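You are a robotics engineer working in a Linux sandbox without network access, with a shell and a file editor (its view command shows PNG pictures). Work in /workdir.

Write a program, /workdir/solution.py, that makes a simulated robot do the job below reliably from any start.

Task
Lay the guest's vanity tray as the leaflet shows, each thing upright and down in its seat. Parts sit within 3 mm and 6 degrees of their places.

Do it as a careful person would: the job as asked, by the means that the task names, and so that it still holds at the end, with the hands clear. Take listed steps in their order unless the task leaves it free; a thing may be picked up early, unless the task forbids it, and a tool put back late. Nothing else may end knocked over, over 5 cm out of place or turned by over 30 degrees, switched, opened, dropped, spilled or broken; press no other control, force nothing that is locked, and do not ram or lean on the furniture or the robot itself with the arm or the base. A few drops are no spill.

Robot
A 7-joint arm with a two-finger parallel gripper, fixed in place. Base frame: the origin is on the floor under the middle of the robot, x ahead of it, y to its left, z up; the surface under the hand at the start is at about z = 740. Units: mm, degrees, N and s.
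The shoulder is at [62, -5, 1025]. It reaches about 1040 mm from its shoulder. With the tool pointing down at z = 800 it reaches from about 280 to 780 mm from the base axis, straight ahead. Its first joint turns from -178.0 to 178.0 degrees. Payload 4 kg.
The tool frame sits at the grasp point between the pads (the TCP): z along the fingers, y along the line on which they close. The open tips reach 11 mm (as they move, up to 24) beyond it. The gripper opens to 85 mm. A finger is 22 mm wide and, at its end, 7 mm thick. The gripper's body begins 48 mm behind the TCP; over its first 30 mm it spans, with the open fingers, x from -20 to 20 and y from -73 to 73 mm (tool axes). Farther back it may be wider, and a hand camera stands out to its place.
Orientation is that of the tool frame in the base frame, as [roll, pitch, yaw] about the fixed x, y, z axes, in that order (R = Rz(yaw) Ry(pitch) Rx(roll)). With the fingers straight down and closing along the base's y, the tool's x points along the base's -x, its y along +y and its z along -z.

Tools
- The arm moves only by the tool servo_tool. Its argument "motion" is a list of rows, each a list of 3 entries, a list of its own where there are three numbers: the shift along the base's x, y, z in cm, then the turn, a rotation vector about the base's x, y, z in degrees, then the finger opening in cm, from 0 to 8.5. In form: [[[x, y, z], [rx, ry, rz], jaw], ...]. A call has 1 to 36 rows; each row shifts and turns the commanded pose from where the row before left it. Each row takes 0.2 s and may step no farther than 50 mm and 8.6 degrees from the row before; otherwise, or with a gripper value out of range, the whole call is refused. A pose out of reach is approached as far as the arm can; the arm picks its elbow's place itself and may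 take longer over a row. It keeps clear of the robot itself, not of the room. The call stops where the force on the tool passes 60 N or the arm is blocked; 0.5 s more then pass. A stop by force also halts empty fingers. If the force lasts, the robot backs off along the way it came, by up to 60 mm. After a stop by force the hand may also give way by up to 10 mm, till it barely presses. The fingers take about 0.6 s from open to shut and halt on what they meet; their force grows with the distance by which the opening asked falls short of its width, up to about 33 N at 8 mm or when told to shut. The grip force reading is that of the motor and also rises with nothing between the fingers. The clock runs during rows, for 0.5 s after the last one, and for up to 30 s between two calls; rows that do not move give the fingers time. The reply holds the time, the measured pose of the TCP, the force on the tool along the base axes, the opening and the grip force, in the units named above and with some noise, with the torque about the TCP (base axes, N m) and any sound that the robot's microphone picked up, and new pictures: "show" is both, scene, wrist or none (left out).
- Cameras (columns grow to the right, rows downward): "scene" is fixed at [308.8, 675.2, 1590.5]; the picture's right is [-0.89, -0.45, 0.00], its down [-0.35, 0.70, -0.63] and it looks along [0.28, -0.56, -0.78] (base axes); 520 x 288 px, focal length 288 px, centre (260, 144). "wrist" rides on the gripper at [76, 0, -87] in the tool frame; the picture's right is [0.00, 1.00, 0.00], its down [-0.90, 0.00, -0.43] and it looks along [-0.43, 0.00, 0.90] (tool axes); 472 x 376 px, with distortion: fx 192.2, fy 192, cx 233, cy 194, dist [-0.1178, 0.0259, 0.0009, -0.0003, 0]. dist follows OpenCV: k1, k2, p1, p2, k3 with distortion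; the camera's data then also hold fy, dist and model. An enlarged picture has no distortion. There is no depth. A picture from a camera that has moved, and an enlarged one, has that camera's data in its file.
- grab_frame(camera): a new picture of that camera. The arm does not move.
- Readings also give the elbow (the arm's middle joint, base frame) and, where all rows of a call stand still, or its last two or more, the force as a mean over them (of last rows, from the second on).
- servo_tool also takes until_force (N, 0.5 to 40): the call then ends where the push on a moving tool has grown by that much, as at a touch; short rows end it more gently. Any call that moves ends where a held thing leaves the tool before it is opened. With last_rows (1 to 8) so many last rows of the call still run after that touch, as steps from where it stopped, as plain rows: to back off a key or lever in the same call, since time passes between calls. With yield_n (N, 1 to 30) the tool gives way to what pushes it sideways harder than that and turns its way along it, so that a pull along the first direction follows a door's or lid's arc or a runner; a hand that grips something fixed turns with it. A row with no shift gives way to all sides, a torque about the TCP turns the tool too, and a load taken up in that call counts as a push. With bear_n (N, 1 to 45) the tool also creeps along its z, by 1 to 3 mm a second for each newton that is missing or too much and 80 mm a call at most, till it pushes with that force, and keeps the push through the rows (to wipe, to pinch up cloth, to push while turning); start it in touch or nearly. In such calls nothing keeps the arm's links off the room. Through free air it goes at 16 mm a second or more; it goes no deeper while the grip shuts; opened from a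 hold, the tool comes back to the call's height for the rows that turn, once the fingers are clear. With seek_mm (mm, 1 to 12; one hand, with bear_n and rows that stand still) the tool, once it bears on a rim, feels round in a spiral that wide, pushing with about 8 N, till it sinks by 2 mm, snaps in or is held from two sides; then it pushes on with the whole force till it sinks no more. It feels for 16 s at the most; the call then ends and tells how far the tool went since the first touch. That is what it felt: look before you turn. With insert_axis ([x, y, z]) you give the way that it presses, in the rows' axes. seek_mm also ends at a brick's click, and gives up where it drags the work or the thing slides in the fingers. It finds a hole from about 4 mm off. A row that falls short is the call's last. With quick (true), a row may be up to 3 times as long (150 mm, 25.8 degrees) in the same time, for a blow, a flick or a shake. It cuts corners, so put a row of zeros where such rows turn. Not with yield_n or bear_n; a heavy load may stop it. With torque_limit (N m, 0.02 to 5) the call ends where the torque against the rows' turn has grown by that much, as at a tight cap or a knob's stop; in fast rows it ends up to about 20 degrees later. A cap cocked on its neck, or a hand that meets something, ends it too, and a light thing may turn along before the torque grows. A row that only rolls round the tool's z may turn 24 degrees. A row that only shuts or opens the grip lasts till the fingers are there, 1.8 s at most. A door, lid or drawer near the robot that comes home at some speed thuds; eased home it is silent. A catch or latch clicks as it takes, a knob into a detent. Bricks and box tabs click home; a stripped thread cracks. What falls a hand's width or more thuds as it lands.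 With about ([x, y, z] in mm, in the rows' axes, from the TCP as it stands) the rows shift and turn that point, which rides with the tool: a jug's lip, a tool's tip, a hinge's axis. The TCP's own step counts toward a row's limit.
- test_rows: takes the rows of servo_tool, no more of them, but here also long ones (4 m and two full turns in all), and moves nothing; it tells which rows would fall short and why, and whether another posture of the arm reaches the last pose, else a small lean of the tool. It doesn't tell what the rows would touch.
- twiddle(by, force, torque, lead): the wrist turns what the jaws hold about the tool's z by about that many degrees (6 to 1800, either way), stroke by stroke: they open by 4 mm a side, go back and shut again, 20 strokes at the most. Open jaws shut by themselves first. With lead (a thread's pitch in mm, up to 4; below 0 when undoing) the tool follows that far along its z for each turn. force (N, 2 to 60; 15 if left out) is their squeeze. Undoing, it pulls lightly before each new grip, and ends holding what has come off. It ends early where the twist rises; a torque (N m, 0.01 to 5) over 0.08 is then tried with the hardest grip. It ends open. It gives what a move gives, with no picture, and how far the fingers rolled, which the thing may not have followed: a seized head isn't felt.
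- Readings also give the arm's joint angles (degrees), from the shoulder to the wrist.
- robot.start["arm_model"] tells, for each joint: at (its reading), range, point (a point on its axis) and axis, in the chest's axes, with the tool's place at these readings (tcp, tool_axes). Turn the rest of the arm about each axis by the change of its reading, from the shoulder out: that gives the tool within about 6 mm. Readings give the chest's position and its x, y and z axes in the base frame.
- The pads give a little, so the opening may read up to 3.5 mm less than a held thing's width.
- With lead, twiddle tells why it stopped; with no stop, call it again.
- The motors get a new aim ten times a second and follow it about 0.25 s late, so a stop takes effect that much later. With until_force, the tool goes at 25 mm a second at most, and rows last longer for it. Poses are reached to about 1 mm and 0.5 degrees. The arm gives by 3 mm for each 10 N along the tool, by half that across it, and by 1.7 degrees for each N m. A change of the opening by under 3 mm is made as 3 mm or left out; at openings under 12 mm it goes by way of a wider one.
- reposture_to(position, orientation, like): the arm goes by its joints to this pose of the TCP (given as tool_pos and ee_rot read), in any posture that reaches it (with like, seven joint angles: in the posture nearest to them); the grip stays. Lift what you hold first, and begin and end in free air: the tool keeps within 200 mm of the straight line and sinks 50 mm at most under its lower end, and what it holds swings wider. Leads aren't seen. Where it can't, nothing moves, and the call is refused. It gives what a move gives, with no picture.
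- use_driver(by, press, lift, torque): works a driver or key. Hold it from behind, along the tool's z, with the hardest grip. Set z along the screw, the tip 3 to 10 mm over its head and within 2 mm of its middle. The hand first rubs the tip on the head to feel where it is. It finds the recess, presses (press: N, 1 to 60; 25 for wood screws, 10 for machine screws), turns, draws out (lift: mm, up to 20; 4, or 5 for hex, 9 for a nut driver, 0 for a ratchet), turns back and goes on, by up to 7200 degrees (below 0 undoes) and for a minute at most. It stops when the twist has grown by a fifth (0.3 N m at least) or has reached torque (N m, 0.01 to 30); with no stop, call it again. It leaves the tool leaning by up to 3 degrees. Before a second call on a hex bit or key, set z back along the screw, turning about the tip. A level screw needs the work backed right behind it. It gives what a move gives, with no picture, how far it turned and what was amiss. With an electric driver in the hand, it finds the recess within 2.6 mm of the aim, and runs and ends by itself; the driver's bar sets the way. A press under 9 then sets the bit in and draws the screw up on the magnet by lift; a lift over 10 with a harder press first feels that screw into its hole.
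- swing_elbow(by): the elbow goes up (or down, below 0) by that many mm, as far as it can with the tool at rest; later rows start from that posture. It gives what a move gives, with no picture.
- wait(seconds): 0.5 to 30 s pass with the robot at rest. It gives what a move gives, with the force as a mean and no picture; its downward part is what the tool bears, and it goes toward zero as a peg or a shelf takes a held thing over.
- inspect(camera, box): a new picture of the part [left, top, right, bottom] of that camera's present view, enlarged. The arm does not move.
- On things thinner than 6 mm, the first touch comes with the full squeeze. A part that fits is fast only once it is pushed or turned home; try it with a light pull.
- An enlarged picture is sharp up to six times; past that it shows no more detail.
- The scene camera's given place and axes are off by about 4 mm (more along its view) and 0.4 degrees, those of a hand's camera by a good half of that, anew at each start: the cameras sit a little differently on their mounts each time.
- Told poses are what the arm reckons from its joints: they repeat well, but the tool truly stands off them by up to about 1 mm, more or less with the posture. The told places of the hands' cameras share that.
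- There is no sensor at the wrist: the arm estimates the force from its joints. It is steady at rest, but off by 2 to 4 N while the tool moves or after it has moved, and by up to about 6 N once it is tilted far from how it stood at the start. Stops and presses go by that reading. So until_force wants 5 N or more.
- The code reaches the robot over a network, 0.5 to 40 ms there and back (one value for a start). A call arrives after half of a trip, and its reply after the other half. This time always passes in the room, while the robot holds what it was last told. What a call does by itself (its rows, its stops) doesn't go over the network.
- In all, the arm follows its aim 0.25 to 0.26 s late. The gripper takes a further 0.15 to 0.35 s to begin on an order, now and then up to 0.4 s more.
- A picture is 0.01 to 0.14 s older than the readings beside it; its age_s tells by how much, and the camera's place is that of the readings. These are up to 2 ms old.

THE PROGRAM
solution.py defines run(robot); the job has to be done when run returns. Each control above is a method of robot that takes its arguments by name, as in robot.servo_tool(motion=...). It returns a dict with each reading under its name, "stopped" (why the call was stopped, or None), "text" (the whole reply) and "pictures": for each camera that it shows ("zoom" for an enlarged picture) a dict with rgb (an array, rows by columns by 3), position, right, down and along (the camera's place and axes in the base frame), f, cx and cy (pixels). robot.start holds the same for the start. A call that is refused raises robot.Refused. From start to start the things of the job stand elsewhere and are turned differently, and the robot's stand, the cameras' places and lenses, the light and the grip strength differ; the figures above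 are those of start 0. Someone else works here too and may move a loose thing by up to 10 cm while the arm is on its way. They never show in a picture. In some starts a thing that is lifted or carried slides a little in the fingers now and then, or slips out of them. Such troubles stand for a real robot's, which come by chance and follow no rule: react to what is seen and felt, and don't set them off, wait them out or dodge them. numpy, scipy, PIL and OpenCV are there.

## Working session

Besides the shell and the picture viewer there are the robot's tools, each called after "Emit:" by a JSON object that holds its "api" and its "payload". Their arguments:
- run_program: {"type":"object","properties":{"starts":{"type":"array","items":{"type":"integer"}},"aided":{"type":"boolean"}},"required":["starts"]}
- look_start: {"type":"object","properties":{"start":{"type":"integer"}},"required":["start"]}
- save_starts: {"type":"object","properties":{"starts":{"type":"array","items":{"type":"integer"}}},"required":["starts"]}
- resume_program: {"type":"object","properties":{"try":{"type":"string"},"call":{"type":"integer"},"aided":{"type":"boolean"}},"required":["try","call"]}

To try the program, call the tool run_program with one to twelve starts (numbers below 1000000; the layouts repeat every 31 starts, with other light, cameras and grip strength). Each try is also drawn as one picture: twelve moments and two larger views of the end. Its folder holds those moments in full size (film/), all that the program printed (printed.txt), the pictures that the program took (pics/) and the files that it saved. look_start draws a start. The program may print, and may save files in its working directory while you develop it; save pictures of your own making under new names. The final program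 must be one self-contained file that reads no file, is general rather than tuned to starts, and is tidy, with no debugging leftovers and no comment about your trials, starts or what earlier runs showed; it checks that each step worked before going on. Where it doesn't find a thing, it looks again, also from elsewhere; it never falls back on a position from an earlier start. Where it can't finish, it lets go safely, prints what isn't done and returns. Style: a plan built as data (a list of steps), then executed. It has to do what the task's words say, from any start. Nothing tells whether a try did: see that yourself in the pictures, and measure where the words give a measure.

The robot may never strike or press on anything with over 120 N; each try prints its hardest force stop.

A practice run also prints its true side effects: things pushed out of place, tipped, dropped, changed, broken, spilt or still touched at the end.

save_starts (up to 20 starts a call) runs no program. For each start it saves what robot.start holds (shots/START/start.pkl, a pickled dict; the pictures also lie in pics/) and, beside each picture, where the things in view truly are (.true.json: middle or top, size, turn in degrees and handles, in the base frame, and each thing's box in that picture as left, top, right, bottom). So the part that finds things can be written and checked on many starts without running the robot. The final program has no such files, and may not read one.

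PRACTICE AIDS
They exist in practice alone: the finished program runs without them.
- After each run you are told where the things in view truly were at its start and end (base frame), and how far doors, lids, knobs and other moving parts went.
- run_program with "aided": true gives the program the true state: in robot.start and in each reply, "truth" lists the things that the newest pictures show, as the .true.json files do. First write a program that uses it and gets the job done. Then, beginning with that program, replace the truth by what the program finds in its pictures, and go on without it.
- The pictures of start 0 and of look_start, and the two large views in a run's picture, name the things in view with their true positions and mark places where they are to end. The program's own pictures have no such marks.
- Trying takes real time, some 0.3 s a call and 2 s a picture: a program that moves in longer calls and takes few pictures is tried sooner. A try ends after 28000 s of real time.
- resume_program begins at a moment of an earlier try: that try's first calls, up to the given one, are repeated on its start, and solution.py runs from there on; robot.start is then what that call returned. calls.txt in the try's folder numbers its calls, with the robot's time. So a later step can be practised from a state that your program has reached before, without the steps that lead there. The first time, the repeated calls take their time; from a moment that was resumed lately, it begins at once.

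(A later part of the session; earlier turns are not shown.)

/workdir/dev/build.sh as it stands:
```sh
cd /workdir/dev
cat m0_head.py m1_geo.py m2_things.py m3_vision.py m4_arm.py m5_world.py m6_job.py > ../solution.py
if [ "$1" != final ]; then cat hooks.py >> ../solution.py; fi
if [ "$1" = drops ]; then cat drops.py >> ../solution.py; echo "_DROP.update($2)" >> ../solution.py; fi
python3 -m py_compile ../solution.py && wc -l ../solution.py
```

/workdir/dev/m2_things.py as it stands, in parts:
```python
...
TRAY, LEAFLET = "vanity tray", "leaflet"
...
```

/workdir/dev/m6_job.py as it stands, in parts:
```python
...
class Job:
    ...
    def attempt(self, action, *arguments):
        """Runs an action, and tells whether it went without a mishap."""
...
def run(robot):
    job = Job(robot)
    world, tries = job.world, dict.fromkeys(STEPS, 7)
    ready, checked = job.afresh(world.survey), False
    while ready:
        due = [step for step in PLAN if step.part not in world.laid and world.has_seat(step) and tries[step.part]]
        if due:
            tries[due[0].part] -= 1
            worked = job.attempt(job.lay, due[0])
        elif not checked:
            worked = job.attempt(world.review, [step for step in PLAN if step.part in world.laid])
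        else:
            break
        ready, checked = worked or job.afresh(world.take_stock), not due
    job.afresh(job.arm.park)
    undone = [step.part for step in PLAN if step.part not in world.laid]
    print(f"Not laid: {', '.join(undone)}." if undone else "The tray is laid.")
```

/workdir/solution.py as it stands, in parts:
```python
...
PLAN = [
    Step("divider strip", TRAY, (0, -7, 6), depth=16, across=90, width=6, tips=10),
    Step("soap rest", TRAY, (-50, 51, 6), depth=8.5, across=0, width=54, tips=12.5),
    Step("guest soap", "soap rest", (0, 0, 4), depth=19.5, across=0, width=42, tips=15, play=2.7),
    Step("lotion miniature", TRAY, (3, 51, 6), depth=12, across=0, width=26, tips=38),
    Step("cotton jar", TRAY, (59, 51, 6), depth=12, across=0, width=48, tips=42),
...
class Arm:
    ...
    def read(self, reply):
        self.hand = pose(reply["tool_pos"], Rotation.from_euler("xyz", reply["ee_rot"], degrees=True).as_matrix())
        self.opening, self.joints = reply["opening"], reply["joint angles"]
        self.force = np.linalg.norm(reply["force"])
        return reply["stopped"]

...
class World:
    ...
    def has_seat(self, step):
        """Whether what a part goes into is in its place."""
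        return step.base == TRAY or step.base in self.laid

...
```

```bash
cd /workdir; cat dev/drops.py ev.sh f.sh; cat dev/t_end.py; cat dev/hooks.py | head -80
```

```text
# ======== development: drops made on purpose, to practise the recovery
_DROP = dict(parts=None, p=0.5, far=0.0, tilt=45)
_put1 = Job.put
def _put(self, step, grasp):
    arm = self.arm
    if 'rng' not in _ST: _ST['rng'] = np.random.default_rng(int(abs(self.world.places[TRAY][0, 3]) * 7 + _DROP.get('seed', 0))); _ST['dropped'] = set()
    rng = _ST['rng']; name = step.part
    if name not in _ST['dropped'] and (_DROP['parts'] is None or any(n in name for n in _DROP['parts'])):
        _ST['dropped'].add(name)
        if rng.random() < _DROP['p']:
            h = rng.uniform(30, 65); a = rng.uniform(0, 2 * np.pi); t = rng.uniform(_DROP.get('least', 0), _DROP['tilt']) * (rng.random() < 0.8 or 'least' in _DROP) * ('strip' not in name or _DROP.get('striptilt', 0))
            if rng.random() < _DROP['far']:
                goal = grasp.target @ inverse(arm.held); share = rng.uniform(0.3, 1)
                z = max(arm.hand[2, 3], goal[2, 3]) + 100
                arm.rise_to(z); arm.go(arm.way(arm.aim, at_height(goal, z))[0](share), within_mm=10); t = 0
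                pts = np.vstack([carry(arm.held, THINGS[name].hull), hand_points(arm.opening)[0]])
                while self.world.room(carry(shifted(arm.aim, -5 * UP), pts)).min() > 30: arm.aim = shifted(arm.aim, -5 * UP)
                g, arm.aim = arm.aim, arm.hand; arm.go(g, within_mm=10)
            else:
                arm.rise_to(arm.hand[2, 3] + h, 15)
                ax = arm.aim[:3, :3] @ ([np.sign(np.cos(a)), 0, 0] if 'strip' in name else [np.cos(a), np.sin(a), 0])
                g = pose(arm.aim[:3, 3], turn(*(t * ax)) @ arm.aim[:3, :3])
                if not in_reach(g): g = pose(arm.aim[:3, 3], turn(*(-t * ax)) @ arm.aim[:3, :3])
                if in_reach(g): arm.go(g, within_mm=10)
            _p('   NOTE DROP', name, 'h', round(h), 'tilt', round(t))
            arm.held = None; arm.grip(arm.opening + (25 if t else 4)); arm.send([arm.aim] * 3)
            raise Mishap('dropped on purpose')
    return _put1(self, step, grasp)
Job.put = _put

_sa0 = World.spot_all
def _sa(self, pictures, names, *a, **k):
    if _DROP.get('noleaf') and pictures[0].camera.name == 'scene': return
    return _sa0(self, pictures, names, *a, **k)
World.spot_all = _sa

_take1 = Job.take
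def _take(self, name, grasp):
    _take1(self, name, grasp)
    w = self.world
    if _DROP.get('tray') and 'traymoved' not in _ST:
        if 'when' not in _ST: _ST['when'] = np.random.default_rng(int(abs(w.places[TRAY][0, 3]) * 7)).integers(0, 8)
        if name == PLAN[_ST['when']].part:
            _ST['traymoved'] = 1; rng = np.random.default_rng(int(abs(w.places[TRAY][1, 3]) * 7)); a = rng.uniform(0, 6.3); d = rng.uniform(15, 80)
            w.note(TRAY, shifted(w.places[TRAY] @ flat(0, 0, 0, rng.uniform(-10, 10)), [d * np.cos(a), d * np.sin(a), 0]))
            grasp.target = shifted(grasp.target, [d * np.cos(a), d * np.sin(a), 0])
            _p('   NOTE tray belief moved', name, round(d))
Job.take = _take

_aim1 = Job.aim
def _aim(self, step, taken):
    g = _aim1(self, step, taken)
    if _DROP.get('soapoff') and step.part == 'guest soap':
        a = self.world.seat_of(step)[0, 3] // 3 if 'sa' not in _ST else _ST['sa']; _ST['sa'] = a
        g = shifted(g, _DROP['soapoff'] * np.array([np.cos(a), np.sin(a), 0]))
    return g
Job.aim = _aim
for d in /workdir/runs/$1*; do echo "== $(basename $d)"; grep -h -e MOVED -e SLID -e STOP -e MISHAP -e NOTE $d/dbg.txt | grep -v -e "on purpose" -e "NOTE reposture" | sed 's/\[[0-9.]*, [0-9.]*\] was/was/; s/\.0\b//g; s/^ *//; s/\(\.[0-9]\)[0-9]*/\1/g; s/; the commanded.*//' | cut -c1-120 | head -${2:-14}; done
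# f.sh run pattern nlines [k-th match] : log without the routine lines
grep -v -e "^  #.*pic" -e KEYS /workdir/runs/$1/dbg.txt | awk -v pat="$2" -v k=${4:-1} '$0~pat{c++} c>=k' | awk '/^take_stock/{s=1;print;next} /^(lay|MISHAP)/{s=0} {if(!s|| /spot|MOVED|STOP/)print}' | grep -v -e "^seated" -e "fit vanity" | awk '/\(5, 5, 6, 10/{n++; if(n>0)next} {print}' | cut -c1-${5:-170} | head -$3
from lib import *
import sys,os,re
# true end poses against the seats, from the last truth of each logged run
for d in sorted(glob.glob('/workdir/runs/'+sys.argv[1]+'*')):
    L=pickle.load(open(d+'/log.pkl','rb')); T={t['name']:t for v in L for t in v['truth'] or []}
    t=open(d+'/dbg.txt').read(); tr=flat(*T[TRAY]['centre'][:2],740,T[TRAY]['yaw']); P={TRAY:tr}; out=[]
    for s in PLAN:
        P[s.part]=P[s.base]@flat(*s.seat); e=carry(inverse(P[s.part]),T[s.part]['centre'])-THINGS[s.part].middle
        out.append('%.1f/%.0f%s'%(np.hypot(*e[:2]),e[2],'' if T[s.part]['tilt']<2 else '!%d'%T[s.part]['tilt']))
    print(os.path.basename(d),' '.join(out),'seeks',t.count('seek_'),'takes',t.count('\ntake '),t.split('\n')[-2])


# ======== development hooks
import pickle as _pk, time as _tm
_LOG = []; _F = open('dbg.txt', 'w'); _ST = {'t': 0, 'truth': {}, 'n': 0, 'job': None}
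def _p(*a):
    print(*a, file=_F); _F.flush()
def _r(v, n=1): return np.round(np.asarray(v, float), n).tolist()
def _ps(p): return f"{_r(p[:3,3])} yaw {yaw_of(p):.1f} tilt {tilt_of(p):.1f}"
def _truth(r):
    j = _ST['job']
    for t in r.get('truth') or []:
        n = t['name']; o = _ST['truth'].get(n); held = j is not None and j.arm.held is not None and j.part == n
        if o and (np.abs(np.subtract(o['centre'], t['centre'])).max() > 1.5 or abs(o['tilt'] - t['tilt']) > 1):
            small = np.abs(np.subtract(o['centre'], t['centre'])).max() < 8 and t['tilt'] < 3
            _p('      TRUTH' if held or small else '      MOVED', n, t['centre'], 'yaw', t['yaw'], 'tilt', t['tilt'], t['foot_top_z'], 'was', o['centre'])
        _ST['truth'][n] = t
        if held and np.linalg.norm(np.subtract(t['centre'], _ST['hand'][:3, 3])) < 45:
            c = carry(inverse(_ST['hand']), t['centre']); o = _ST.get('inhand')
            if o is not None and o[0] == n and np.linalg.norm(c - o[1]) > 2.2: _p('      SLID', n, _r(c - o[1]), 'tilt', t['tilt'], 'was', o[2])
            _ST['inhand'] = (n, c, t['tilt'])
    if j is not None and j.arm.held is None: _ST['inhand'] = None
class _Rob:
    def __init__(s, r): s.r = r; s.start = r.start; s.Refused = r.Refused; _truth(r.start)
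    def __getattr__(s, k):
        def f(**kw):
            r = getattr(s.r, k)(**kw); _ST['n'] += 1
            if 'tool_pos' in r:
                m = kw.get('motion'); _ST['hand'] = pose(r['tool_pos'], Rotation.from_euler('xyz', r['ee_rot'], degrees=True).as_matrix())
                _p(f"  #{_ST['n']} t={r['t']:.0f}", len(m) if m else k, *[f'{a[:5]}={b}' for a, b in kw.items() if a != 'motion' and m], _r(r['tool_pos']), _r(r['ee_rot']), 'F', _r(r['force']), 'op', r['opening'], 'J' + ','.join(str(int(a)) for a in r['joint angles']), (r['stopped'] or '')[:17], r.get('sound') or '')
                if 'out of reach' in r['text']: _p('      STOP short', r['text'].split('out of reach')[1][:130].split('\n')[0])
                if k == 'reposture_to': _p('   NOTE reposture')
                if r['stopped'] and 'as much as was asked' not in r['stopped']: _p('      STOP', r['stopped'])
            else:
                _p(f"  #{_ST['n']} pic", len(_LOG))
                j = _ST['job']; a = j.arm; w = j.world
                _LOG.append(dict(pic=list(r['pictures'].values())[0], cam=kw['camera'], hand=a.hand, opening=a.opening, truth=r.get('truth'), places=dict(w.places), laid=dict(w.laid), held=a.held, part=j.part, offset=w.wrist.offset, tint=w.wrist.tint, fits=[], n=_ST['n'], stack=list(_ST['stack']), spots=list(w.spots), table=w.table))
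            _truth(r)
            return r
        return f
_fit0 = fit_edges
def fit_edges(pictures, name, guess, spread, others, frame=None):
    f = _fit0(pictures, name, guess, spread, others, frame)
    if not _ST.get('quiet'):
        d = inverse(guess) @ f.pose
        _p(f"      fit {name} {tuple(round(float(s),1) if s%1 else int(s) for s in spread)} q={f.quality:.2f}/{f.score:.2f} {_ps(f.pose)} by {_r((f.pose-guess)[:3,3])}")
        for v in _LOG[::-1]:
            if any(v['pic']['rgb'] is p.rgb for p in pictures):
                v['fits'].append((name, f.pose, f.quality, guess, tuple(spread), dict(others), frame))
    return f
_spot0 = spot
def spot(picture, name, *a, **k):
    _ST['quiet'] = 1; r = _spot0(picture, name, *a, **k); _ST['quiet'] = 0
    if r and r[0][0] > 0.9: _p(f"      spot {name} {r[0][0]:.2f} {_ps(r[0][1])}")
    return r
_ST['stack'] = []
def _wrapped(f, name):
    def g(*a, **k):
        _p(name, *[x.part if isinstance(x, Step) else x for x in a if isinstance(x, (Step, str))])
        _ST['stack'].append(name)
        try: r = f(*a, **k)
        except Mishap as m:
            if not getattr(m, 'seen', 0): _p('MISHAP', name, m); m.seen = 1
            raise
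        finally: _ST['stack'].pop()
        if name == 'centre':
            if r: _p('   NOTE centred')
        elif isinstance(r, (bool, np.bool_)) and not r: _p('   NOTE', name, 'false', *[x.part if isinstance(x, Step) else x for x in a if isinstance(x, (Step, str))])
        if name.startswith('grasp'): _p('   NOTE no grasp' if r is None else f"   {'NOTE' if name[-1]=='e' else '->'} lean {np.degrees(np.arctan2(r.grip[2,0],-r.grip[2,2])):.0f} opening {r.opening} target {'' if r.target is None else _ps(r.target)}")
        return r
    return g
for _c, _ns in ((World, ('survey', 'take_stock', 'trace', 'review', 'seated')), (Job, ('approach', 'take', 'put', 'let_go', 'lay', 'set_down', 'free_hand', 'tip_over', 'move_aside', 'tamp', 'let_sink', 'centre'))):
    for _n in _ns: setattr(_c, _n, _wrapped(getattr(_c, _n), _n))
grasp_for_seat = _wrapped(grasp_for_seat, 'grasp_for_seat'); grasp_for_table = _wrapped(grasp_for_table, 'grasp_for_table'); grasp_by_edges = _wrapped(grasp_by_edges, 'grasp_by_edge')
_init0 = Job.__init__
def _init(self, robot): _init0(self, robot); _ST['job'] = self
Job.__init__ = _init
_run0 = run
def run(robot):
    t = _tm.process_time()
```

```bash
cd /workdir; bash dev/build.sh drops "p=0.4,far=0.3,least=20,tilt=45,striptilt=1,seed=3"
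```

```text
1768 ../solution.py
```

Emit:
{"api": "run_program", "payload": {"starts": [11,97,99], "aided": true}}

```text
start 11: the program ran to its end; ended at 757 s after 425 calls; force stops 0; side effects: none; picture: runs/027_start11/film.png
truly, at the start (base frame, mm): vanity tray middle [662.0, 14.0, 751.0], turned -94.0 degrees; divider strip middle [679.0, 263.0, 762.0], turned -154.0 degrees; soap rest middle [586.0, 318.0, 756.0], turned -64.0 degrees; guest soap middle [694.0, 370.0, 760.0], turned -64.0 degrees; lotion miniature middle [626.0, -179.0, 785.0], turned -88.0 degrees; cotton jar middle [715.0, -269.0, 780.0], turned -88.0 degrees; jar stopper middle [625.0, -273.0, 759.0], turned -88.0 degrees; pumice stone middle [553.0, -219.0, 758.0], turned -88.0 degrees; rinsing cup middle [711.0, -175.0, 786.0], turned -88.0 degrees; soap parts tray middle [655.0, 313.0, 748.0], turned -64.0 degrees
truly, at the end (base frame, mm): vanity tray middle [663.0, 13.0, 751.0], turned -94.0 degrees; divider strip middle [657.0, 13.0, 764.0], turned -94.0 degrees; soap rest middle [718.0, 60.0, 758.0], turned -94.0 degrees; guest soap middle [717.0, 60.0, 766.0], turned -93.0 degrees; lotion miniature middle [715.0, 6.0, 787.0], turned -77.0 degrees; cotton jar middle [612.0, 66.0, 788.0], turned 22.0 degrees; jar stopper middle [625.0, -273.0, 759.0], turned -88.0 degrees; pumice stone middle [605.0, -25.0, 760.0], turned 86.0 degrees; rinsing cup middle [612.0, 66.0, 788.0], turned -7.0 degrees; jar parts tray middle [638.0, -226.0, 746.0], turned -88.0 degrees; soap parts tray middle [655.0, 313.0, 748.0], turned -64.0 degrees
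Trouble: dropped on purpose.
Trouble: the cotton jar does not show.
Trouble: the cotton jar does not show.
Trouble: the cotton jar does not show.
Trouble: the cotton jar does not show.
Trouble: the cotton jar does not show.
Trouble: the cotton jar does not show.
Trouble: dropped on purpose.
Not laid: cotton jar, jar stopper.

start 97: the program ran to its end; ended at 516 s after 291 calls; force stops 0; side effects: none; picture: runs/027_start97/film.png
truly, at the start (base frame, mm): vanity tray middle [608.0, 17.0, 751.0], turned -91.0 degrees; divider strip middle [602.0, 231.0, 762.0], turned -159.0 degrees; soap rest middle [514.0, 293.0, 756.0], turned -69.0 degrees; guest soap middle [626.0, 336.0, 760.0], turned -69.0 degrees; lotion miniature middle [608.0, -210.0, 785.0], turned -92.0 degrees; cotton jar middle [689.0, -308.0, 780.0], turned -92.0 degrees; jar stopper middle [599.0, -304.0, 759.0], turned -92.0 degrees; pumice stone middle [532.0, -244.0, 758.0], turned -92.0 degrees; rinsing cup middle [693.0, -214.0, 786.0], turned -92.0 degrees; soap parts tray middle [582.0, 282.0, 748.0], turned -69.0 degrees; vanity tray leaflet middle [907.0, -16.0, 873.0], turned -90.0 degrees; jar parts tray middle [616.0, -258.0, 746.0], turned -92.0 degrees
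truly, at the end (base frame, mm): vanity tray middle [609.0, 17.0, 751.0], turned -91.0 degrees; divider strip middle [602.0, 18.0, 764.0], turned -91.0 degrees; soap rest middle [661.0, 65.0, 758.0], turned -91.0 degrees; guest soap middle [662.0, 66.0, 766.0], turned -91.0 degrees; lotion miniature middle [661.0, 13.0, 787.0], turned -78.0 degrees; cotton jar middle [660.0, -43.0, 782.0], turned -93.0 degrees; jar stopper middle [660.0, -43.0, 825.0], turned -63.0 degrees; pumice stone middle [552.0, -24.0, 760.0], turned -91.0 degrees; rinsing cup middle [555.0, 68.0, 788.0], turned 134.0 degrees; soap parts tray middle [582.0, 282.0, 748.0], turned -69.0 degrees; jar parts tray middle [616.0, -258.0, 746.0], turned -92.0 degrees
Trouble: dropped on purpose.
Trouble: dropped on purpose.
The tray is laid.

start 99: the program ran to its end; ended at 777 s after 417 calls; force stops 0; side effects: none; picture: runs/027_start99/film.png
truly, at the start (base frame, mm): vanity tray middle [591.0, 73.0, 751.0], turned -73.0 degrees; divider strip middle [561.0, 288.0, 762.0], turned -173.0 degrees; soap rest middle [490.0, 369.0, 756.0], turned -83.0 degrees; guest soap middle [609.0, 385.0, 760.0], turned -83.0 degrees; lotion miniature middle [592.0, -165.0, 785.0], turned -101.0 degrees; cotton jar middle [659.0, -273.0, 780.0], turned -101.0 degrees; jar stopper middle [570.0, -256.0, 759.0], turned -101.0 degrees; pumice stone middle [512.0, -188.0, 758.0], turned -101.0 degrees; rinsing cup middle [676.0, -181.0, 786.0], turned -101.0 degrees; soap parts tray middle [554.0, 342.0, 748.0], turned -83.0 degrees
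truly, at the end (base frame, mm): vanity tray middle [588.0, 76.0, 751.0], turned -74.0 degrees; divider strip middle [581.0, 74.0, 764.0], turned 106.0 degrees; soap rest middle [623.0, 139.0, 758.0], turned -74.0 degrees; guest soap middle [623.0, 139.0, 766.0], turned -74.0 degrees; lotion miniature middle [638.0, 87.0, 787.0], turned -70.0 degrees; cotton jar middle [653.0, 33.0, 782.0], turned -104.0 degrees; jar stopper middle [653.0, 34.0, 825.0], turned -70.0 degrees; pumice stone middle [545.0, 20.0, 760.0], turned -74.0 degrees; rinsing cup middle [520.0, 109.0, 788.0], turned 136.0 degrees; soap parts tray middle [554.0, 342.0, 748.0], turned -83.0 degrees; jar parts tray middle [594.0, -213.0, 746.0], turned -101.0 degrees
Trouble: dropped on purpose.
Trouble: the arm does not get where it should.
Trouble: dropped on purpose.
Trouble: the part slipped out of the fingers.
Trouble: dropped on purpose.
The tray is laid.
```

```bash
cd /workdir; bash ev.sh 027 30
```

```text
== 027_start11
NOTE DROP cotton jar h 42 tilt 0
MOVED cotton jar [711, -176, 786] yaw -57 tilt 0 was [713, -177, 882]
NOTE seated false cotton jar
MISHAP lay the cotton jar does not show
NOTE seated false cotton jar
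MISHAP lay the cotton jar does not show
NOTE seated false cotton jar
MISHAP lay the cotton jar does not show
NOTE seated false cotton jar
MISHAP lay the cotton jar does not show
NOTE seated false cotton jar
MISHAP lay the cotton jar does not show
NOTE seated false cotton jar
MISHAP lay the cotton jar does not show
NOTE seated false cotton jar
MOVED cotton jar [711, -175, 888] yaw -57 tilt 0 was [711, -176, 786]
MOVED cotton jar [614, 61, 888] yaw -31 tilt 0 was [711, -175, 888]
MOVED cotton jar [614, 61, 853] yaw -31 tilt 0 was [614, 61, 888]
NOTE DROP rinsing cup h 62 tilt 0
MOVED cotton jar [465, 17, 767] yaw 59 tilt 91 was [614, 61, 853]
MOVED rinsing cup [485, 5, 768] yaw 60 tilt 90 was [614, 61, 853]
MOVED cotton jar [420, -61, 767] yaw -121 tilt 90 was [465, 17, 767]
MOVED rinsing cup [440, -72, 768] yaw -120 tilt 90 was [485, 5, 768]
MOVED cotton jar [415, -68, 767] yaw -121 tilt 91 was [420, -61, 767]
MOVED rinsing cup [435, -80, 768] yaw -120 tilt 91 was [440, -72, 768]
NOTE seated false cotton jar
NOTE seated false rinsing cup
NOTE lean -90 opening 80 target [619.5, -215.2, 771.8] yaw -111 tilt 90
MOVED cotton jar [415, -67, 796] yaw -120 tilt 91 was [414, -67, 766]
MOVED cotton jar [558, -192, 795] yaw -111 tilt 92 was [415, -67, 796]
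== 027_start97
NOTE DROP soap rest h 49 tilt 43
MOVED soap rest [521, 314, 756] yaw -78 tilt 0 was [514, 307, 811]
NOTE seated false soap rest
SLID soap rest [0.1, 0.1, 5.2] tilt 1 was 0
SLID guest soap [-0.1, 0.4, 5.3] tilt 1 was 0
NOTE DROP rinsing cup h 64 tilt 0
MOVED rinsing cup [547, 70, 785] yaw -149 tilt 91 was [581, 14, 858]
NOTE seated false rinsing cup
NOTE lean 60 opening 80 target [570, 295, 744] yaw 75 tilt 0
== 027_start99
NOTE DROP divider strip h 45 tilt 34
MOVED divider strip [566, 252, 753] yaw -173 tilt 67 was [562, 279, 810]
NOTE seated false divider strip
NOTE lean 0 opening 59.1 target 
MOVED divider strip [698, 349, 1081] yaw -63 tilt 116 was [710, 356, 1108]
MOVED divider strip [691, 346, 1098] yaw -63 tilt 115 was [698, 349, 1081]
STOP short , approached as far as the arm can: row 12 (row 12: joint 4 at its end (1 is at the shoulder); short by 13 mm
STOP short , approached as far as the arm can: row 1 (row 1: joint 4, 6 at its end (1 is at the shoulder); short by 4 mm
STOP short , approached as far as the arm can: row 1 (row 1: joint 4, 6 at its end (1 is at the shoulder); short by 5 mm
MISHAP set_down the arm does not get where it should
SLID divider strip [-0.2, 0.3, 3.5] tilt 0 was 0
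SLID divider strip [0.1, 0.9, 3.8] tilt 0 was 0
STOP stopped in row 4: it sank and bears again, or is held from two sides
SLID divider strip [1.1, -0.2, -3.7] tilt 0 was 0
SLID divider strip [-0.3, -0.1, -3.7] tilt 1 was 0
NOTE DROP cotton jar h 38 tilt 24
MOVED cotton jar [671, -293, 780] yaw -100 tilt 0 was [664, -281, 821]
NOTE seated false cotton jar
STOP stopped in row 8: the held thing left the tool
MISHAP put the part slipped out of the fingers
NOTE seated false cotton jar
NOTE DROP rinsing cup h 42 tilt 0
MOVED rinsing cup [517, 126, 783] yaw -136 tilt 75 was [547, 61, 858]
NOTE seated false rinsing cup
NOTE lean 60 opening 68 target [575, -210, 744] yaw 22.8 tilt 0
```

View /workdir/runs/027_start11/film.png

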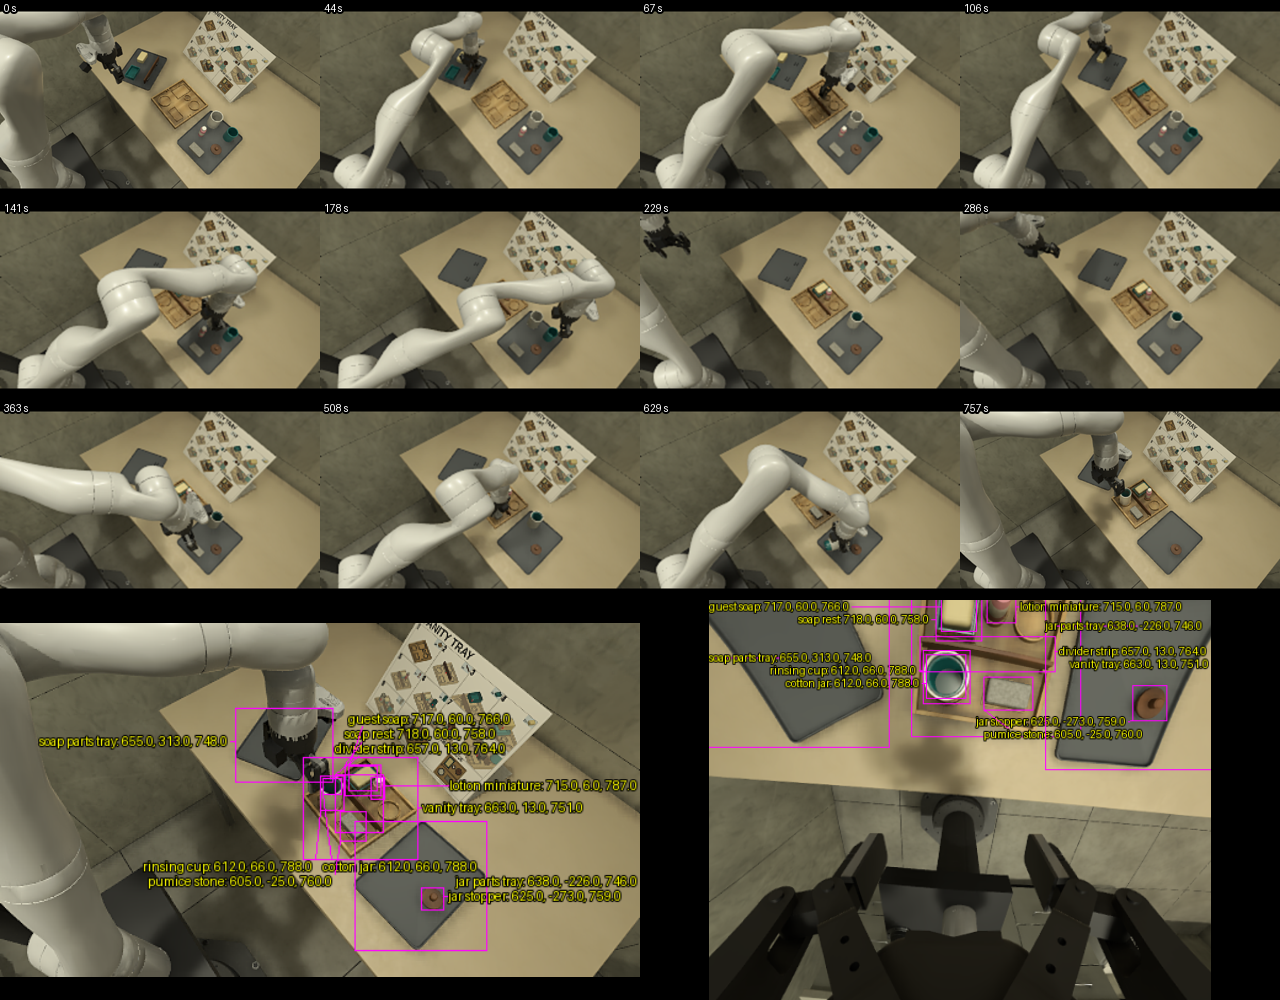

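```bash
cd /workdir/dev; mkdir -p old/c6; cp m*.py old/c6/; python3 - <<'E'
s=open('m6_job.py').read()
a='''        due = [step for step in PLAN if step.part not in world.laid and world.has_seat(step) and tries[step.part]]
        if due:
            tries[due[0].part] -= 1
            worked = job.attempt(job.lay, due[0])
'''
b='''        first_open = next((step for step in PLAN if step.part not in world.laid), None)
        due = first_open is not None and tries[first_open.part] > 0
        if due:
            tries[first_open.part] -= 1
            worked = job.attempt(job.lay, first_open)
'''
assert a in s
open('m6_job.py','w').write(s.replace(a,b))
E
bash build.sh final; cd ..; ls runs/027_start97; grep -n -B3 '^# -----' solution.py | grep -v -e '-$' | head -40; python3 -m pyflakes solution.py 2>&1 | head; awk 'length>130' solution.py | wc -l; grep -n -i -e 'open(' -e truth -e debug -e 'start [0-9]' -e pickle solution.py
```

```text
1623 ../solution.py
calls.txt
dbg.txt
film
film.png
log.pkl
pics
printed.txt
solution.py
23-    """A step did not go as planned."""
26:# ---------------------------------------------------------------- geometry
197-        return np.vstack([ring + self.at + z * UP for z in np.linspace(self.z0, self.z1, 3)])
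200:# ---------------------------------------------------------------- the things and the plan
300-STEPS = {step.part: step for step in PLAN}
303:# ---------------------------------------------------------------- the hand's shape
343-    return carry(hand, hand_points(opening)[0])[:, 2].min()
346:# ---------------------------------------------------------------- seeing
758-    return tray
761:# ---------------------------------------------------------------- moving
898-        self.send([self.aim])
901:# ---------------------------------------------------------------- knowing what stands where
1181-        return True
1184:# ---------------------------------------------------------------- choosing a grasp
1315-    return options[-1][1]
1318:# ---------------------------------------------------------------- the job
python3.13: No module named pyflakes
0
```

Emit:
{"api": "run_program", "payload": {"starts": [124,126,128,130,132,134,135,137,139,141]}}

```text
start 124: the program ran to its end; ended at 428 s after 252 calls; force stops 0; side effects: none; picture: runs/028_start124/film.png
truly, at the start (base frame, mm): vanity tray middle [605.0, 93.0, 751.0], turned -94.0 degrees; divider strip middle [574.0, 299.0, 762.0], turned 172.0 degrees; soap rest middle [526.0, 396.0, 756.0], turned -98.0 degrees; guest soap middle [645.0, 380.0, 760.0], turned -98.0 degrees; lotion miniature middle [583.0, -189.0, 785.0], turned -93.0 degrees; cotton jar middle [664.0, -287.0, 780.0], turned -93.0 degrees; jar stopper middle [574.0, -282.0, 759.0], turned -93.0 degrees; pumice stone middle [507.0, -222.0, 758.0], turned -93.0 degrees; rinsing cup middle [668.0, -193.0, 786.0], turned -93.0 degrees; jar parts tray middle [591.0, -236.0, 746.0], turned -93.0 degrees
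truly, at the end (base frame, mm): vanity tray middle [607.0, 93.0, 751.0], turned -94.0 degrees; divider strip middle [600.0, 93.0, 764.0], turned -94.0 degrees; soap rest middle [662.0, 140.0, 758.0], turned -94.0 degrees; guest soap middle [661.0, 140.0, 766.0], turned -94.0 degrees; lotion miniature middle [658.0, 87.0, 787.0], turned -81.0 degrees; cotton jar middle [654.0, 31.0, 782.0], turned -23.0 degrees; jar stopper middle [654.0, 31.0, 825.0], turned -70.0 degrees; pumice stone middle [548.0, 55.0, 760.0], turned 86.0 degrees; rinsing cup middle [555.0, 146.0, 788.0], turned -67.0 degrees; jar parts tray middle [591.0, -236.0, 746.0], turned -93.0 degrees; soap parts tray middle [581.0, 353.0, 748.0], turned -98.0 degrees
Trouble: the cotton jar is gone from its place.
Trouble: the rinsing cup is gone from its place.
The tray is laid.

start 126: the program ran to its end; ended at 470 s after 273 calls; force stops 0; side effects: none; picture: runs/028_start126/film.png
truly, at the start (base frame, mm): vanity tray middle [544.0, 154.0, 751.0], turned -98.0 degrees; divider strip middle [525.0, 378.0, 762.0], turned 171.0 degrees; soap rest middle [480.0, 476.0, 756.0], turned -99.0 degrees; guest soap middle [598.0, 457.0, 760.0], turned -99.0 degrees; lotion miniature middle [552.0, -126.0, 785.0], turned -90.0 degrees; cotton jar middle [637.0, -219.0, 780.0], turned -90.0 degrees; jar stopper middle [547.0, -220.0, 759.0], turned -90.0 degrees; pumice stone middle [477.0, -163.0, 758.0], turned -90.0 degrees; rinsing cup middle [637.0, -125.0, 786.0], turned -90.0 degrees; jar parts tray middle [562.0, -173.0, 746.0], turned -90.0 degrees
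truly, at the end (base frame, mm): vanity tray middle [544.0, 155.0, 751.0], turned -98.0 degrees; divider strip middle [537.0, 156.0, 764.0], turned -98.0 degrees; soap rest middle [602.0, 197.0, 758.0], turned -98.0 degrees; guest soap middle [602.0, 196.0, 766.0], turned -98.0 degrees; lotion miniature middle [595.0, 144.0, 787.0], turned -38.0 degrees; cotton jar middle [586.0, 89.0, 782.0], turned -8.0 degrees; jar stopper middle [587.0, 89.0, 825.0], turned -52.0 degrees; pumice stone middle [482.0, 121.0, 760.0], turned 82.0 degrees; rinsing cup middle [495.0, 212.0, 788.0], turned -53.0 degrees; jar parts tray middle [562.0, -173.0, 746.0], turned -90.0 degrees; soap parts tray middle [533.0, 432.0, 748.0], turned -99.0 degrees
The tray is laid.

start 128: the program ran to its end; ended at 382 s after 232 calls; force stops 0; side effects: none; picture: runs/028_start128/film.png
truly, at the start (base frame, mm): vanity tray middle [608.0, 17.0, 751.0], turned -91.0 degrees; divider strip middle [602.0, 231.0, 762.0], turned -159.0 degrees; soap rest middle [514.0, 293.0, 756.0], turned -69.0 degrees; guest soap middle [626.0, 336.0, 760.0], turned -69.0 degrees; lotion miniature middle [608.0, -210.0, 785.0], turned -92.0 degrees; cotton jar middle [689.0, -308.0, 780.0], turned -92.0 degrees; jar stopper middle [599.0, -304.0, 759.0], turned -92.0 degrees; pumice stone middle [532.0, -244.0, 758.0], turned -92.0 degrees; rinsing cup middle [693.0, -214.0, 786.0], turned -92.0 degrees; jar parts tray middle [616.0, -258.0, 746.0], turned -92.0 degrees
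truly, at the end (base frame, mm): vanity tray middle [608.0, 17.0, 751.0], turned -91.0 degrees; divider strip middle [601.0, 16.0, 764.0], turned -91.0 degrees; soap rest middle [660.0, 66.0, 758.0], turned -91.0 degrees; guest soap middle [660.0, 66.0, 766.0], turned -91.0 degrees; lotion miniature middle [660.0, 13.0, 787.0], turned -78.0 degrees; cotton jar middle [658.0, -44.0, 782.0], turned -93.0 degrees; jar stopper middle [658.0, -44.0, 825.0], turned -69.0 degrees; pumice stone middle [551.0, -25.0, 760.0], turned -91.0 degrees; rinsing cup middle [553.0, 68.0, 788.0], turned -63.0 degrees; soap parts tray middle [582.0, 281.0, 748.0], turned -69.0 degrees; jar parts tray middle [616.0, -258.0, 746.0], turned -92.0 degrees
Trouble: the part slipped out of the fingers.
The tray is laid.

start 130: the program ran to its end; ended at 339 s after 205 calls; force stops 0; side effects: none; picture: runs/028_start130/film.png
truly, at the start (base frame, mm): vanity tray middle [591.0, 73.0, 751.0], turned -73.0 degrees; divider strip middle [561.0, 288.0, 762.0], turned -173.0 degrees; soap rest middle [490.0, 369.0, 756.0], turned -83.0 degrees; guest soap middle [609.0, 385.0, 760.0], turned -83.0 degrees; lotion miniature middle [592.0, -165.0, 785.0], turned -101.0 degrees; cotton jar middle [659.0, -273.0, 780.0], turned -101.0 degrees; jar stopper middle [570.0, -256.0, 759.0], turned -101.0 degrees; pumice stone middle [512.0, -188.0, 758.0], turned -101.0 degrees; rinsing cup middle [676.0, -181.0, 786.0], turned -101.0 degrees; jar parts tray middle [594.0, -213.0, 746.0], turned -101.0 degrees
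truly, at the end (base frame, mm): vanity tray middle [594.0, 73.0, 751.0], turned -73.0 degrees; divider strip middle [587.0, 71.0, 764.0], turned 107.0 degrees; soap rest middle [628.0, 136.0, 758.0], turned -73.0 degrees; guest soap middle [628.0, 137.0, 766.0], turned -73.0 degrees; lotion miniature middle [644.0, 85.0, 787.0], turned -69.0 degrees; cotton jar middle [659.0, 32.0, 782.0], turned -84.0 degrees; jar stopper middle [660.0, 32.0, 825.0], turned -69.0 degrees; pumice stone middle [552.0, 17.0, 760.0], turned -73.0 degrees; rinsing cup middle [526.0, 105.0, 788.0], turned -69.0 degrees; soap parts tray middle [554.0, 342.0, 748.0], turned -83.0 degrees; jar parts tray middle [594.0, -213.0, 746.0], turned -101.0 degrees
The tray is laid.

start 132: the program ran to its end; ended at 339 s after 200 calls; force stops 0; side effects: none; picture: runs/028_start132/film.png
truly, at the start (base frame, mm): vanity tray middle [561.0, 165.0, 751.0], turned -97.0 degrees; divider strip middle [472.0, 384.0, 762.0], turned 161.0 degrees; soap rest middle [444.0, 489.0, 756.0], turned -109.0 degrees; guest soap middle [557.0, 450.0, 760.0], turned -109.0 degrees; lotion miniature middle [528.0, -84.0, 785.0], turned -70.0 degrees; cotton jar middle [639.0, -144.0, 780.0], turned -70.0 degrees; jar stopper middle [555.0, -174.0, 759.0], turned -70.0 degrees; pumice stone middle [470.0, -144.0, 758.0], turned -70.0 degrees; rinsing cup middle [608.0, -56.0, 786.0], turned -70.0 degrees; soap parts tray middle [489.0, 436.0, 748.0], turned -109.0 degrees
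truly, at the end (base frame, mm): vanity tray middle [562.0, 165.0, 751.0], turned -97.0 degrees; divider strip middle [555.0, 166.0, 764.0], turned -97.0 degrees; soap rest middle [618.0, 209.0, 758.0], turned -96.0 degrees; guest soap middle [619.0, 209.0, 766.0], turned -96.0 degrees; lotion miniature middle [613.0, 157.0, 787.0], turned -18.0 degrees; cotton jar middle [605.0, 101.0, 782.0], turned -18.0 degrees; jar stopper middle [605.0, 100.0, 825.0], turned -47.0 degrees; pumice stone middle [501.0, 131.0, 760.0], turned 83.0 degrees; rinsing cup middle [512.0, 221.0, 788.0], turned -49.0 degrees; jar parts tray middle [553.0, -125.0, 746.0], turned -70.0 degrees; soap parts tray middle [489.0, 436.0, 748.0], turned -109.0 degrees
The tray is laid.

start 134: the program ran to its end; ended at 352 s after 210 calls; force stops 0; side effects: none; picture: runs/028_start134/film.png
truly, at the start (base frame, mm): vanity tray middle [610.0, 129.0, 751.0], turned -92.0 degrees; divider strip middle [569.0, 333.0, 762.0], turned 170.0 degrees; soap rest middle [524.0, 431.0, 756.0], turned -100.0 degrees; guest soap middle [643.0, 411.0, 760.0], turned -100.0 degrees; lotion miniature middle [585.0, -92.0, 785.0], turned -99.0 degrees; cotton jar middle [654.0, -198.0, 780.0], turned -99.0 degrees; jar stopper middle [565.0, -184.0, 759.0], turned -99.0 degrees; pumice stone middle [505.0, -117.0, 758.0], turned -99.0 degrees; rinsing cup middle [669.0, -106.0, 786.0], turned -99.0 degrees; jar parts tray middle [588.0, -140.0, 746.0], turned -99.0 degrees
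truly, at the end (base frame, mm): vanity tray middle [611.0, 130.0, 751.0], turned -93.0 degrees; divider strip middle [604.0, 130.0, 764.0], turned -93.0 degrees; soap rest middle [664.0, 177.0, 758.0], turned -93.0 degrees; guest soap middle [665.0, 177.0, 766.0], turned -94.0 degrees; lotion miniature middle [663.0, 124.0, 787.0], turned -87.0 degrees; cotton jar middle [660.0, 69.0, 782.0], turned -12.0 degrees; jar stopper middle [660.0, 69.0, 825.0], turned -72.0 degrees; pumice stone middle [553.0, 91.0, 760.0], turned 88.0 degrees; rinsing cup middle [558.0, 183.0, 788.0], turned -57.0 degrees; soap parts tray middle [578.0, 387.0, 748.0], turned -100.0 degrees; jar parts tray middle [588.0, -140.0, 746.0], turned -99.0 degrees
The tray is laid.

start 135: the program ran to its end; ended at 333 s after 199 calls; force stops 0; side effects: none; picture: runs/028_start135/film.png
truly, at the start (base frame, mm): vanity tray middle [662.0, 14.0, 751.0], turned -94.0 degrees; divider strip middle [679.0, 263.0, 762.0], turned -154.0 degrees; soap rest middle [586.0, 318.0, 756.0], turned -64.0 degrees; guest soap middle [693.0, 371.0, 760.0], turned -64.0 degrees; lotion miniature middle [626.0, -179.0, 785.0], turned -88.0 degrees; cotton jar middle [715.0, -269.0, 780.0], turned -88.0 degrees; jar stopper middle [625.0, -273.0, 759.0], turned -88.0 degrees; pumice stone middle [553.0, -219.0, 758.0], turned -88.0 degrees; rinsing cup middle [711.0, -175.0, 786.0], turned -88.0 degrees; jar parts tray middle [638.0, -225.0, 746.0], turned -88.0 degrees
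truly, at the end (base frame, mm): vanity tray middle [663.0, 14.0, 751.0], turned -94.0 degrees; divider strip middle [656.0, 13.0, 764.0], turned -94.0 degrees; soap rest middle [718.0, 61.0, 758.0], turned -94.0 degrees; guest soap middle [718.0, 60.0, 766.0], turned -93.0 degrees; lotion miniature middle [714.0, 7.0, 787.0], turned -76.0 degrees; cotton jar middle [711.0, -48.0, 782.0], turned -1.0 degrees; jar stopper middle [711.0, -48.0, 825.0], turned -61.0 degrees; pumice stone middle [604.0, -24.0, 760.0], turned 87.0 degrees; rinsing cup middle [610.0, 67.0, 788.0], turned -61.0 degrees; jar parts tray middle [638.0, -225.0, 746.0], turned -88.0 degrees; soap parts tray middle [655.0, 313.0, 748.0], turned -64.0 degrees
The tray is laid.

start 137: the program ran to its end; ended at 357 s after 203 calls; force stops 0; side effects: none; picture: runs/028_start137/film.png
truly, at the start (base frame, mm): vanity tray middle [718.0, 125.0, 751.0], turned -89.0 degrees; divider strip middle [640.0, 317.0, 762.0], turned -176.0 degrees; soap rest middle [573.0, 402.0, 756.0], turned -86.0 degrees; guest soap middle [693.0, 412.0, 760.0], turned -86.0 degrees; lotion miniature middle [698.0, -87.0, 785.0], turned -75.0 degrees; cotton jar middle [804.0, -156.0, 780.0], turned -75.0 degrees; jar stopper middle [717.0, -179.0, 759.0], turned -75.0 degrees; pumice stone middle [635.0, -143.0, 758.0], turned -75.0 degrees; rinsing cup middle [780.0, -65.0, 786.0], turned -75.0 degrees
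truly, at the end (base frame, mm): vanity tray middle [719.0, 127.0, 751.0], turned -88.0 degrees; divider strip middle [712.0, 127.0, 764.0], turned -88.0 degrees; soap rest middle [768.0, 178.0, 758.0], turned -88.0 degrees; guest soap middle [769.0, 178.0, 766.0], turned -89.0 degrees; lotion miniature middle [770.0, 125.0, 787.0], turned -59.0 degrees; cotton jar middle [772.0, 69.0, 782.0], turned 1.0 degrees; jar stopper middle [773.0, 69.0, 825.0], turned -59.0 degrees; pumice stone middle [664.0, 83.0, 760.0], turned 92.0 degrees; rinsing cup middle [662.0, 175.0, 788.0], turned -58.0 degrees; soap parts tray middle [636.0, 372.0, 748.0], turned -86.0 degrees; jar parts tray middle [720.0, -130.0, 746.0], turned -75.0 degrees
The tray is laid.

start 139: the program ran to its end; ended at 358 s after 218 calls; force stops 0; side effects: none; picture: runs/028_start139/film.png
truly, at the start (base frame, mm): vanity tray middle [695.0, 97.0, 751.0], turned -74.0 degrees; divider strip middle [645.0, 340.0, 762.0], turned 161.0 degrees; soap rest middle [618.0, 444.0, 756.0], turned -109.0 degrees; guest soap middle [731.0, 405.0, 760.0], turned -109.0 degrees; lotion miniature middle [690.0, -137.0, 785.0], turned -81.0 degrees; cotton jar middle [789.0, -216.0, 780.0], turned -81.0 degrees; jar stopper middle [700.0, -231.0, 759.0], turned -81.0 degrees; pumice stone middle [622.0, -185.0, 758.0], turned -81.0 degrees; rinsing cup middle [774.0, -124.0, 786.0], turned -81.0 degrees
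truly, at the end (base frame, mm): vanity tray middle [697.0, 98.0, 751.0], turned -74.0 degrees; divider strip middle [690.0, 96.0, 764.0], turned 106.0 degrees; soap rest middle [732.0, 160.0, 758.0], turned -74.0 degrees; guest soap middle [730.0, 159.0, 766.0], turned -74.0 degrees; lotion miniature middle [747.0, 109.0, 787.0], turned -51.0 degrees; cotton jar middle [763.0, 55.0, 782.0], turned -81.0 degrees; jar stopper middle [763.0, 55.0, 825.0], turned -66.0 degrees; pumice stone middle [655.0, 42.0, 760.0], turned -74.0 degrees; rinsing cup middle [630.0, 131.0, 788.0], turned -50.0 degrees; soap parts tray middle [663.0, 392.0, 748.0], turned -109.0 degrees
The tray is laid.

start 141: the program ran to its end; ended at 344 s after 200 calls; force stops 0; side effects: none; picture: runs/028_start141/film.png
truly, at the start (base frame, mm): vanity tray middle [635.0, 120.0, 751.0], turned -90.0 degrees; divider strip middle [581.0, 295.0, 762.0], turned 178.0 degrees; soap rest middle [523.0, 386.0, 756.0], turned -92.0 degrees; guest soap middle [643.0, 383.0, 760.0], turned -92.0 degrees; lotion miniature middle [638.0, -104.0, 785.0], turned -70.0 degrees; cotton jar middle [749.0, -164.0, 780.0], turned -70.0 degrees; jar stopper middle [665.0, -194.0, 759.0], turned -70.0 degrees; pumice stone middle [580.0, -164.0, 758.0], turned -70.0 degrees; rinsing cup middle [718.0, -76.0, 786.0], turned -70.0 degrees; jar parts tray middle [663.0, -145.0, 746.0], turned -70.0 degrees; soap parts tray middle [582.0, 350.0, 748.0], turned -92.0 degrees
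truly, at the end (base frame, mm): vanity tray middle [638.0, 122.0, 751.0], turned -90.0 degrees; divider strip middle [630.0, 122.0, 764.0], turned -90.0 degrees; soap rest middle [688.0, 172.0, 758.0], turned -90.0 degrees; guest soap middle [688.0, 173.0, 766.0], turned -90.0 degrees; lotion miniature middle [689.0, 119.0, 787.0], turned -40.0 degrees; cotton jar middle [689.0, 63.0, 782.0], turned 4.0 degrees; jar stopper middle [689.0, 63.0, 825.0], turned -60.0 degrees; pumice stone middle [581.0, 80.0, 760.0], turned 90.0 degrees; rinsing cup middle [582.0, 171.0, 788.0], turned -56.0 degrees; jar parts tray middle [663.0, -145.0, 746.0], turned -70.0 degrees; soap parts tray middle [582.0, 350.0, 748.0], turned -92.0 degrees
The tray is laid.
```

```bash
cd /workdir/dev; cat > chk.py <<'E'
# reads lines: start, then x y z yaw of tray, strip, rest, soap, lotion, jar, stopper, pumice, cup (as reported)
import sys, numpy as np
S=[('strip',0,-7,764,1),('rest',-50,51,758,1),('soap',-50,51,766,1),('lotion',3,51,787,0),('jar',59,51,782,0),('stopper',59,51,825,0),('pumice',42,-56,760,1),('cup',-50,-56,788,0)]
for line in sys.stdin:
    if not line.strip(): continue
    g=[[float(v) for v in p.split()] for p in line.split('|')]; x,y,yaw=g[1]; c,s=np.cos(np.radians(yaw)),np.sin(np.radians(yaw)); out=[]; ok=True
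    for (n,u,v,z,turned),p in zip(S,g[2:]):
        e=np.hypot(p[0]-x-c*u+s*v,p[1]-y-s*u-c*v); a=abs((p[3]-yaw+90)%180-90) if turned else 0
        ok&=e<=3 and a<=6 and abs(p[2]-z)<=1; out.append('%s %.1f/%d/%d'%(n,e,p[2]-z,a))
    print(int(g[0][0]),'OK ' if ok and len(out)==8 else 'BAD',' '.join(out))
E
python3 chk.py <<'E'
124|607 93 -94|600 93 764 -94|662 140 758 -94|661 140 766 -94|658 87 787|654 31 782|654 31 825|548 55 760 86|555 146 788
126|544 155 -98|537 156 764 -98|602 197 758 -98|602 196 766 -98|595 144 787|586 89 782|587 89 825|482 121 760 82|495 212 788
128|608 17 -91|601 16 764 -91|660 66 758 -91|660 66 766 -91|660 13 787|658 -44 782|658 -44 825|551 -25 760 -91|553 68 788
130|594 73 -73|587 71 764 107|628 136 758 -73|628 137 766 -73|644 85 787|659 32 782|660 32 825|552 17 760 -73|526 105 788
132|562 165 -97|555 166 764 -97|618 209 758 -96|619 209 766 -96|613 157 787|605 101 782|605 100 825|501 131 760 83|512 221 788
134|611 130 -93|604 130 764 -93|664 177 758 -93|665 177 766 -94|663 124 787|660 69 782|660 69 825|553 91 760 88|558 183 788
135|663 14 -94|656 13 764 -94|718 61 758 -94|718 60 766 -93|714 7 787|711 -48 782|711 -48 825|604 -24 760 87|610 67 788
137|719 127 -88|712 127 764 -88|768 178 758 -88|769 178 766 -89|770 125 787|772 69 782|773 69 825|664 83 760 92|662 175 788
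139|697 98 -74|690 96 764 106|732 160 758 -74|730 159 766 -74|747 109 787|763 55 782|763 55 825|655 42 760 -74|630 131 788
141|638 122 -90|630 122 764 -90|688 172 758 -90|688 173 766 -90|689 119 787|689 63 782|689 63 825|581 80 760 90|582 171 788
E
cat > t_drift.py <<'E'
from lib import *
import sys,os
for d in sorted(glob.glob('/workdir/runs/'+sys.argv[1]+'*')):
    L=pickle.load(open(d+'/log.pkl','rb')); last=None; out=[]
    for v in L:
        t=[t for t in v['truth'] or [] if t['name']==TRAY]
        if not t: continue
        c=np.array(t[0]['centre'][:2])
        if last is not None and np.abs(c-last).max()>0.5: out.append('%s:%s%s'%((v['part'] or '-').split()[-1],(v['stack'] or ['-'])[-1][:3],(c-last).astype(int).tolist()))
        last=c
    print(os.path.basename(d),' '.join(out))
E
python3 t_drift.py 025; ls ../runs/028_start124/pics | wc -l; head -5 ../runs/028_start124/calls.txt
```

```text
124 OK  strip 0.5/0/0 rest 0.9/0/0 soap 0.8/0/0 lotion 0.6/0/0 jar 0.5/0/0 stopper 0.5/0/0 pumice 0.2/0/0 cup 0.9/0/0
126 OK  strip 0.1/0/0 rest 0.7/0/0 soap 1.5/0/0 lotion 1.3/0/0 jar 0.6/0/0 stopper 0.9/0/0 pumice 0.7/0/0 cup 0.6/0/0
128 OK  strip 1.1/0/0 rest 0.2/0/0 soap 0.2/0/0 lotion 1.1/0/0 jar 1.1/0/0 stopper 1.1/0/0 pumice 1.0/0/0 cup 0.1/0/0
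130 OK  strip 0.3/0/0 rest 0.3/0/0 soap 1.3/0/0 lotion 0.4/0/0 jar 1.1/0/0 stopper 0.5/0/0 pumice 0.9/0/0 cup 0.6/0/0
132 OK  strip 0.2/0/0 rest 0.9/0/1 soap 0.7/0/1 lotion 1.4/0/0 jar 0.9/0/0 stopper 0.5/0/0 pumice 0.9/0/0 cup 0.7/0/0
134 OK  strip 0.4/0/0 rest 0.6/0/0 soap 0.5/0/1 lotion 1.3/0/0 jar 1.3/0/0 stopper 1.3/0/0 pumice 0.1/0/1 cup 0.3/0/0
135 OK  strip 1.5/0/0 rest 0.9/0/0 soap 0.7/0/1 lotion 0.6/0/0 jar 1.3/0/0 stopper 1.3/0/0 pumice 0.2/0/1 cup 1.0/0/0
137 OK  strip 0.2/0/0 rest 0.8/0/0 soap 1.1/0/1 lotion 0.8/0/0 jar 0.8/0/0 stopper 1.3/0/0 pumice 0.5/0/0 cup 0.7/0/0
139 OK  strip 0.3/0/0 rest 0.3/0/0 soap 2.5/0/0 lotion 0.2/0/0 jar 0.8/0/0 stopper 0.8/0/0 pumice 0.3/0/0 cup 0.7/0/0
141 OK  strip 1.0/0/0 rest 1.0/0/0 soap 1.4/0/0 lotion 0.0/0/0 jar 0.0/0/0 stopper 0.0/0/0 pumice 1.0/0/0 cup 1.0/0/0
025_start73 rest:rev[1, 0]
025_start74 strip:put[1, 0] jar:rev[0, 1]
025_start75 
025_start76 
025_start77 strip:rev[-1, 0] stopper:rev[1, 0]
025_start78 rest:rev[1, 0]
025_start79 rest:rev[1, 0]
025_start80 
025_start81 rest:rev[1, 0] miniature:rev[0, -1] jar:rev[1, 1]
025_start93 strip:rev[1, 0] stone:rev[0, 1]
025_start94 rest:rev[0, 1] miniature:rev[1, 1] jar:put[1, 0] jar:rev[-1, 0]
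025_start95 jar:rev[0, 1] stopper:rev[1, 0] stone:rev[-1, 0] cup:rev[1, 0]
188
1 7.8 s servo_tool
2 7.8 s inspect
3 10.2 s servo_tool
4 10.2 s inspect
5 12.4 s servo_tool
```

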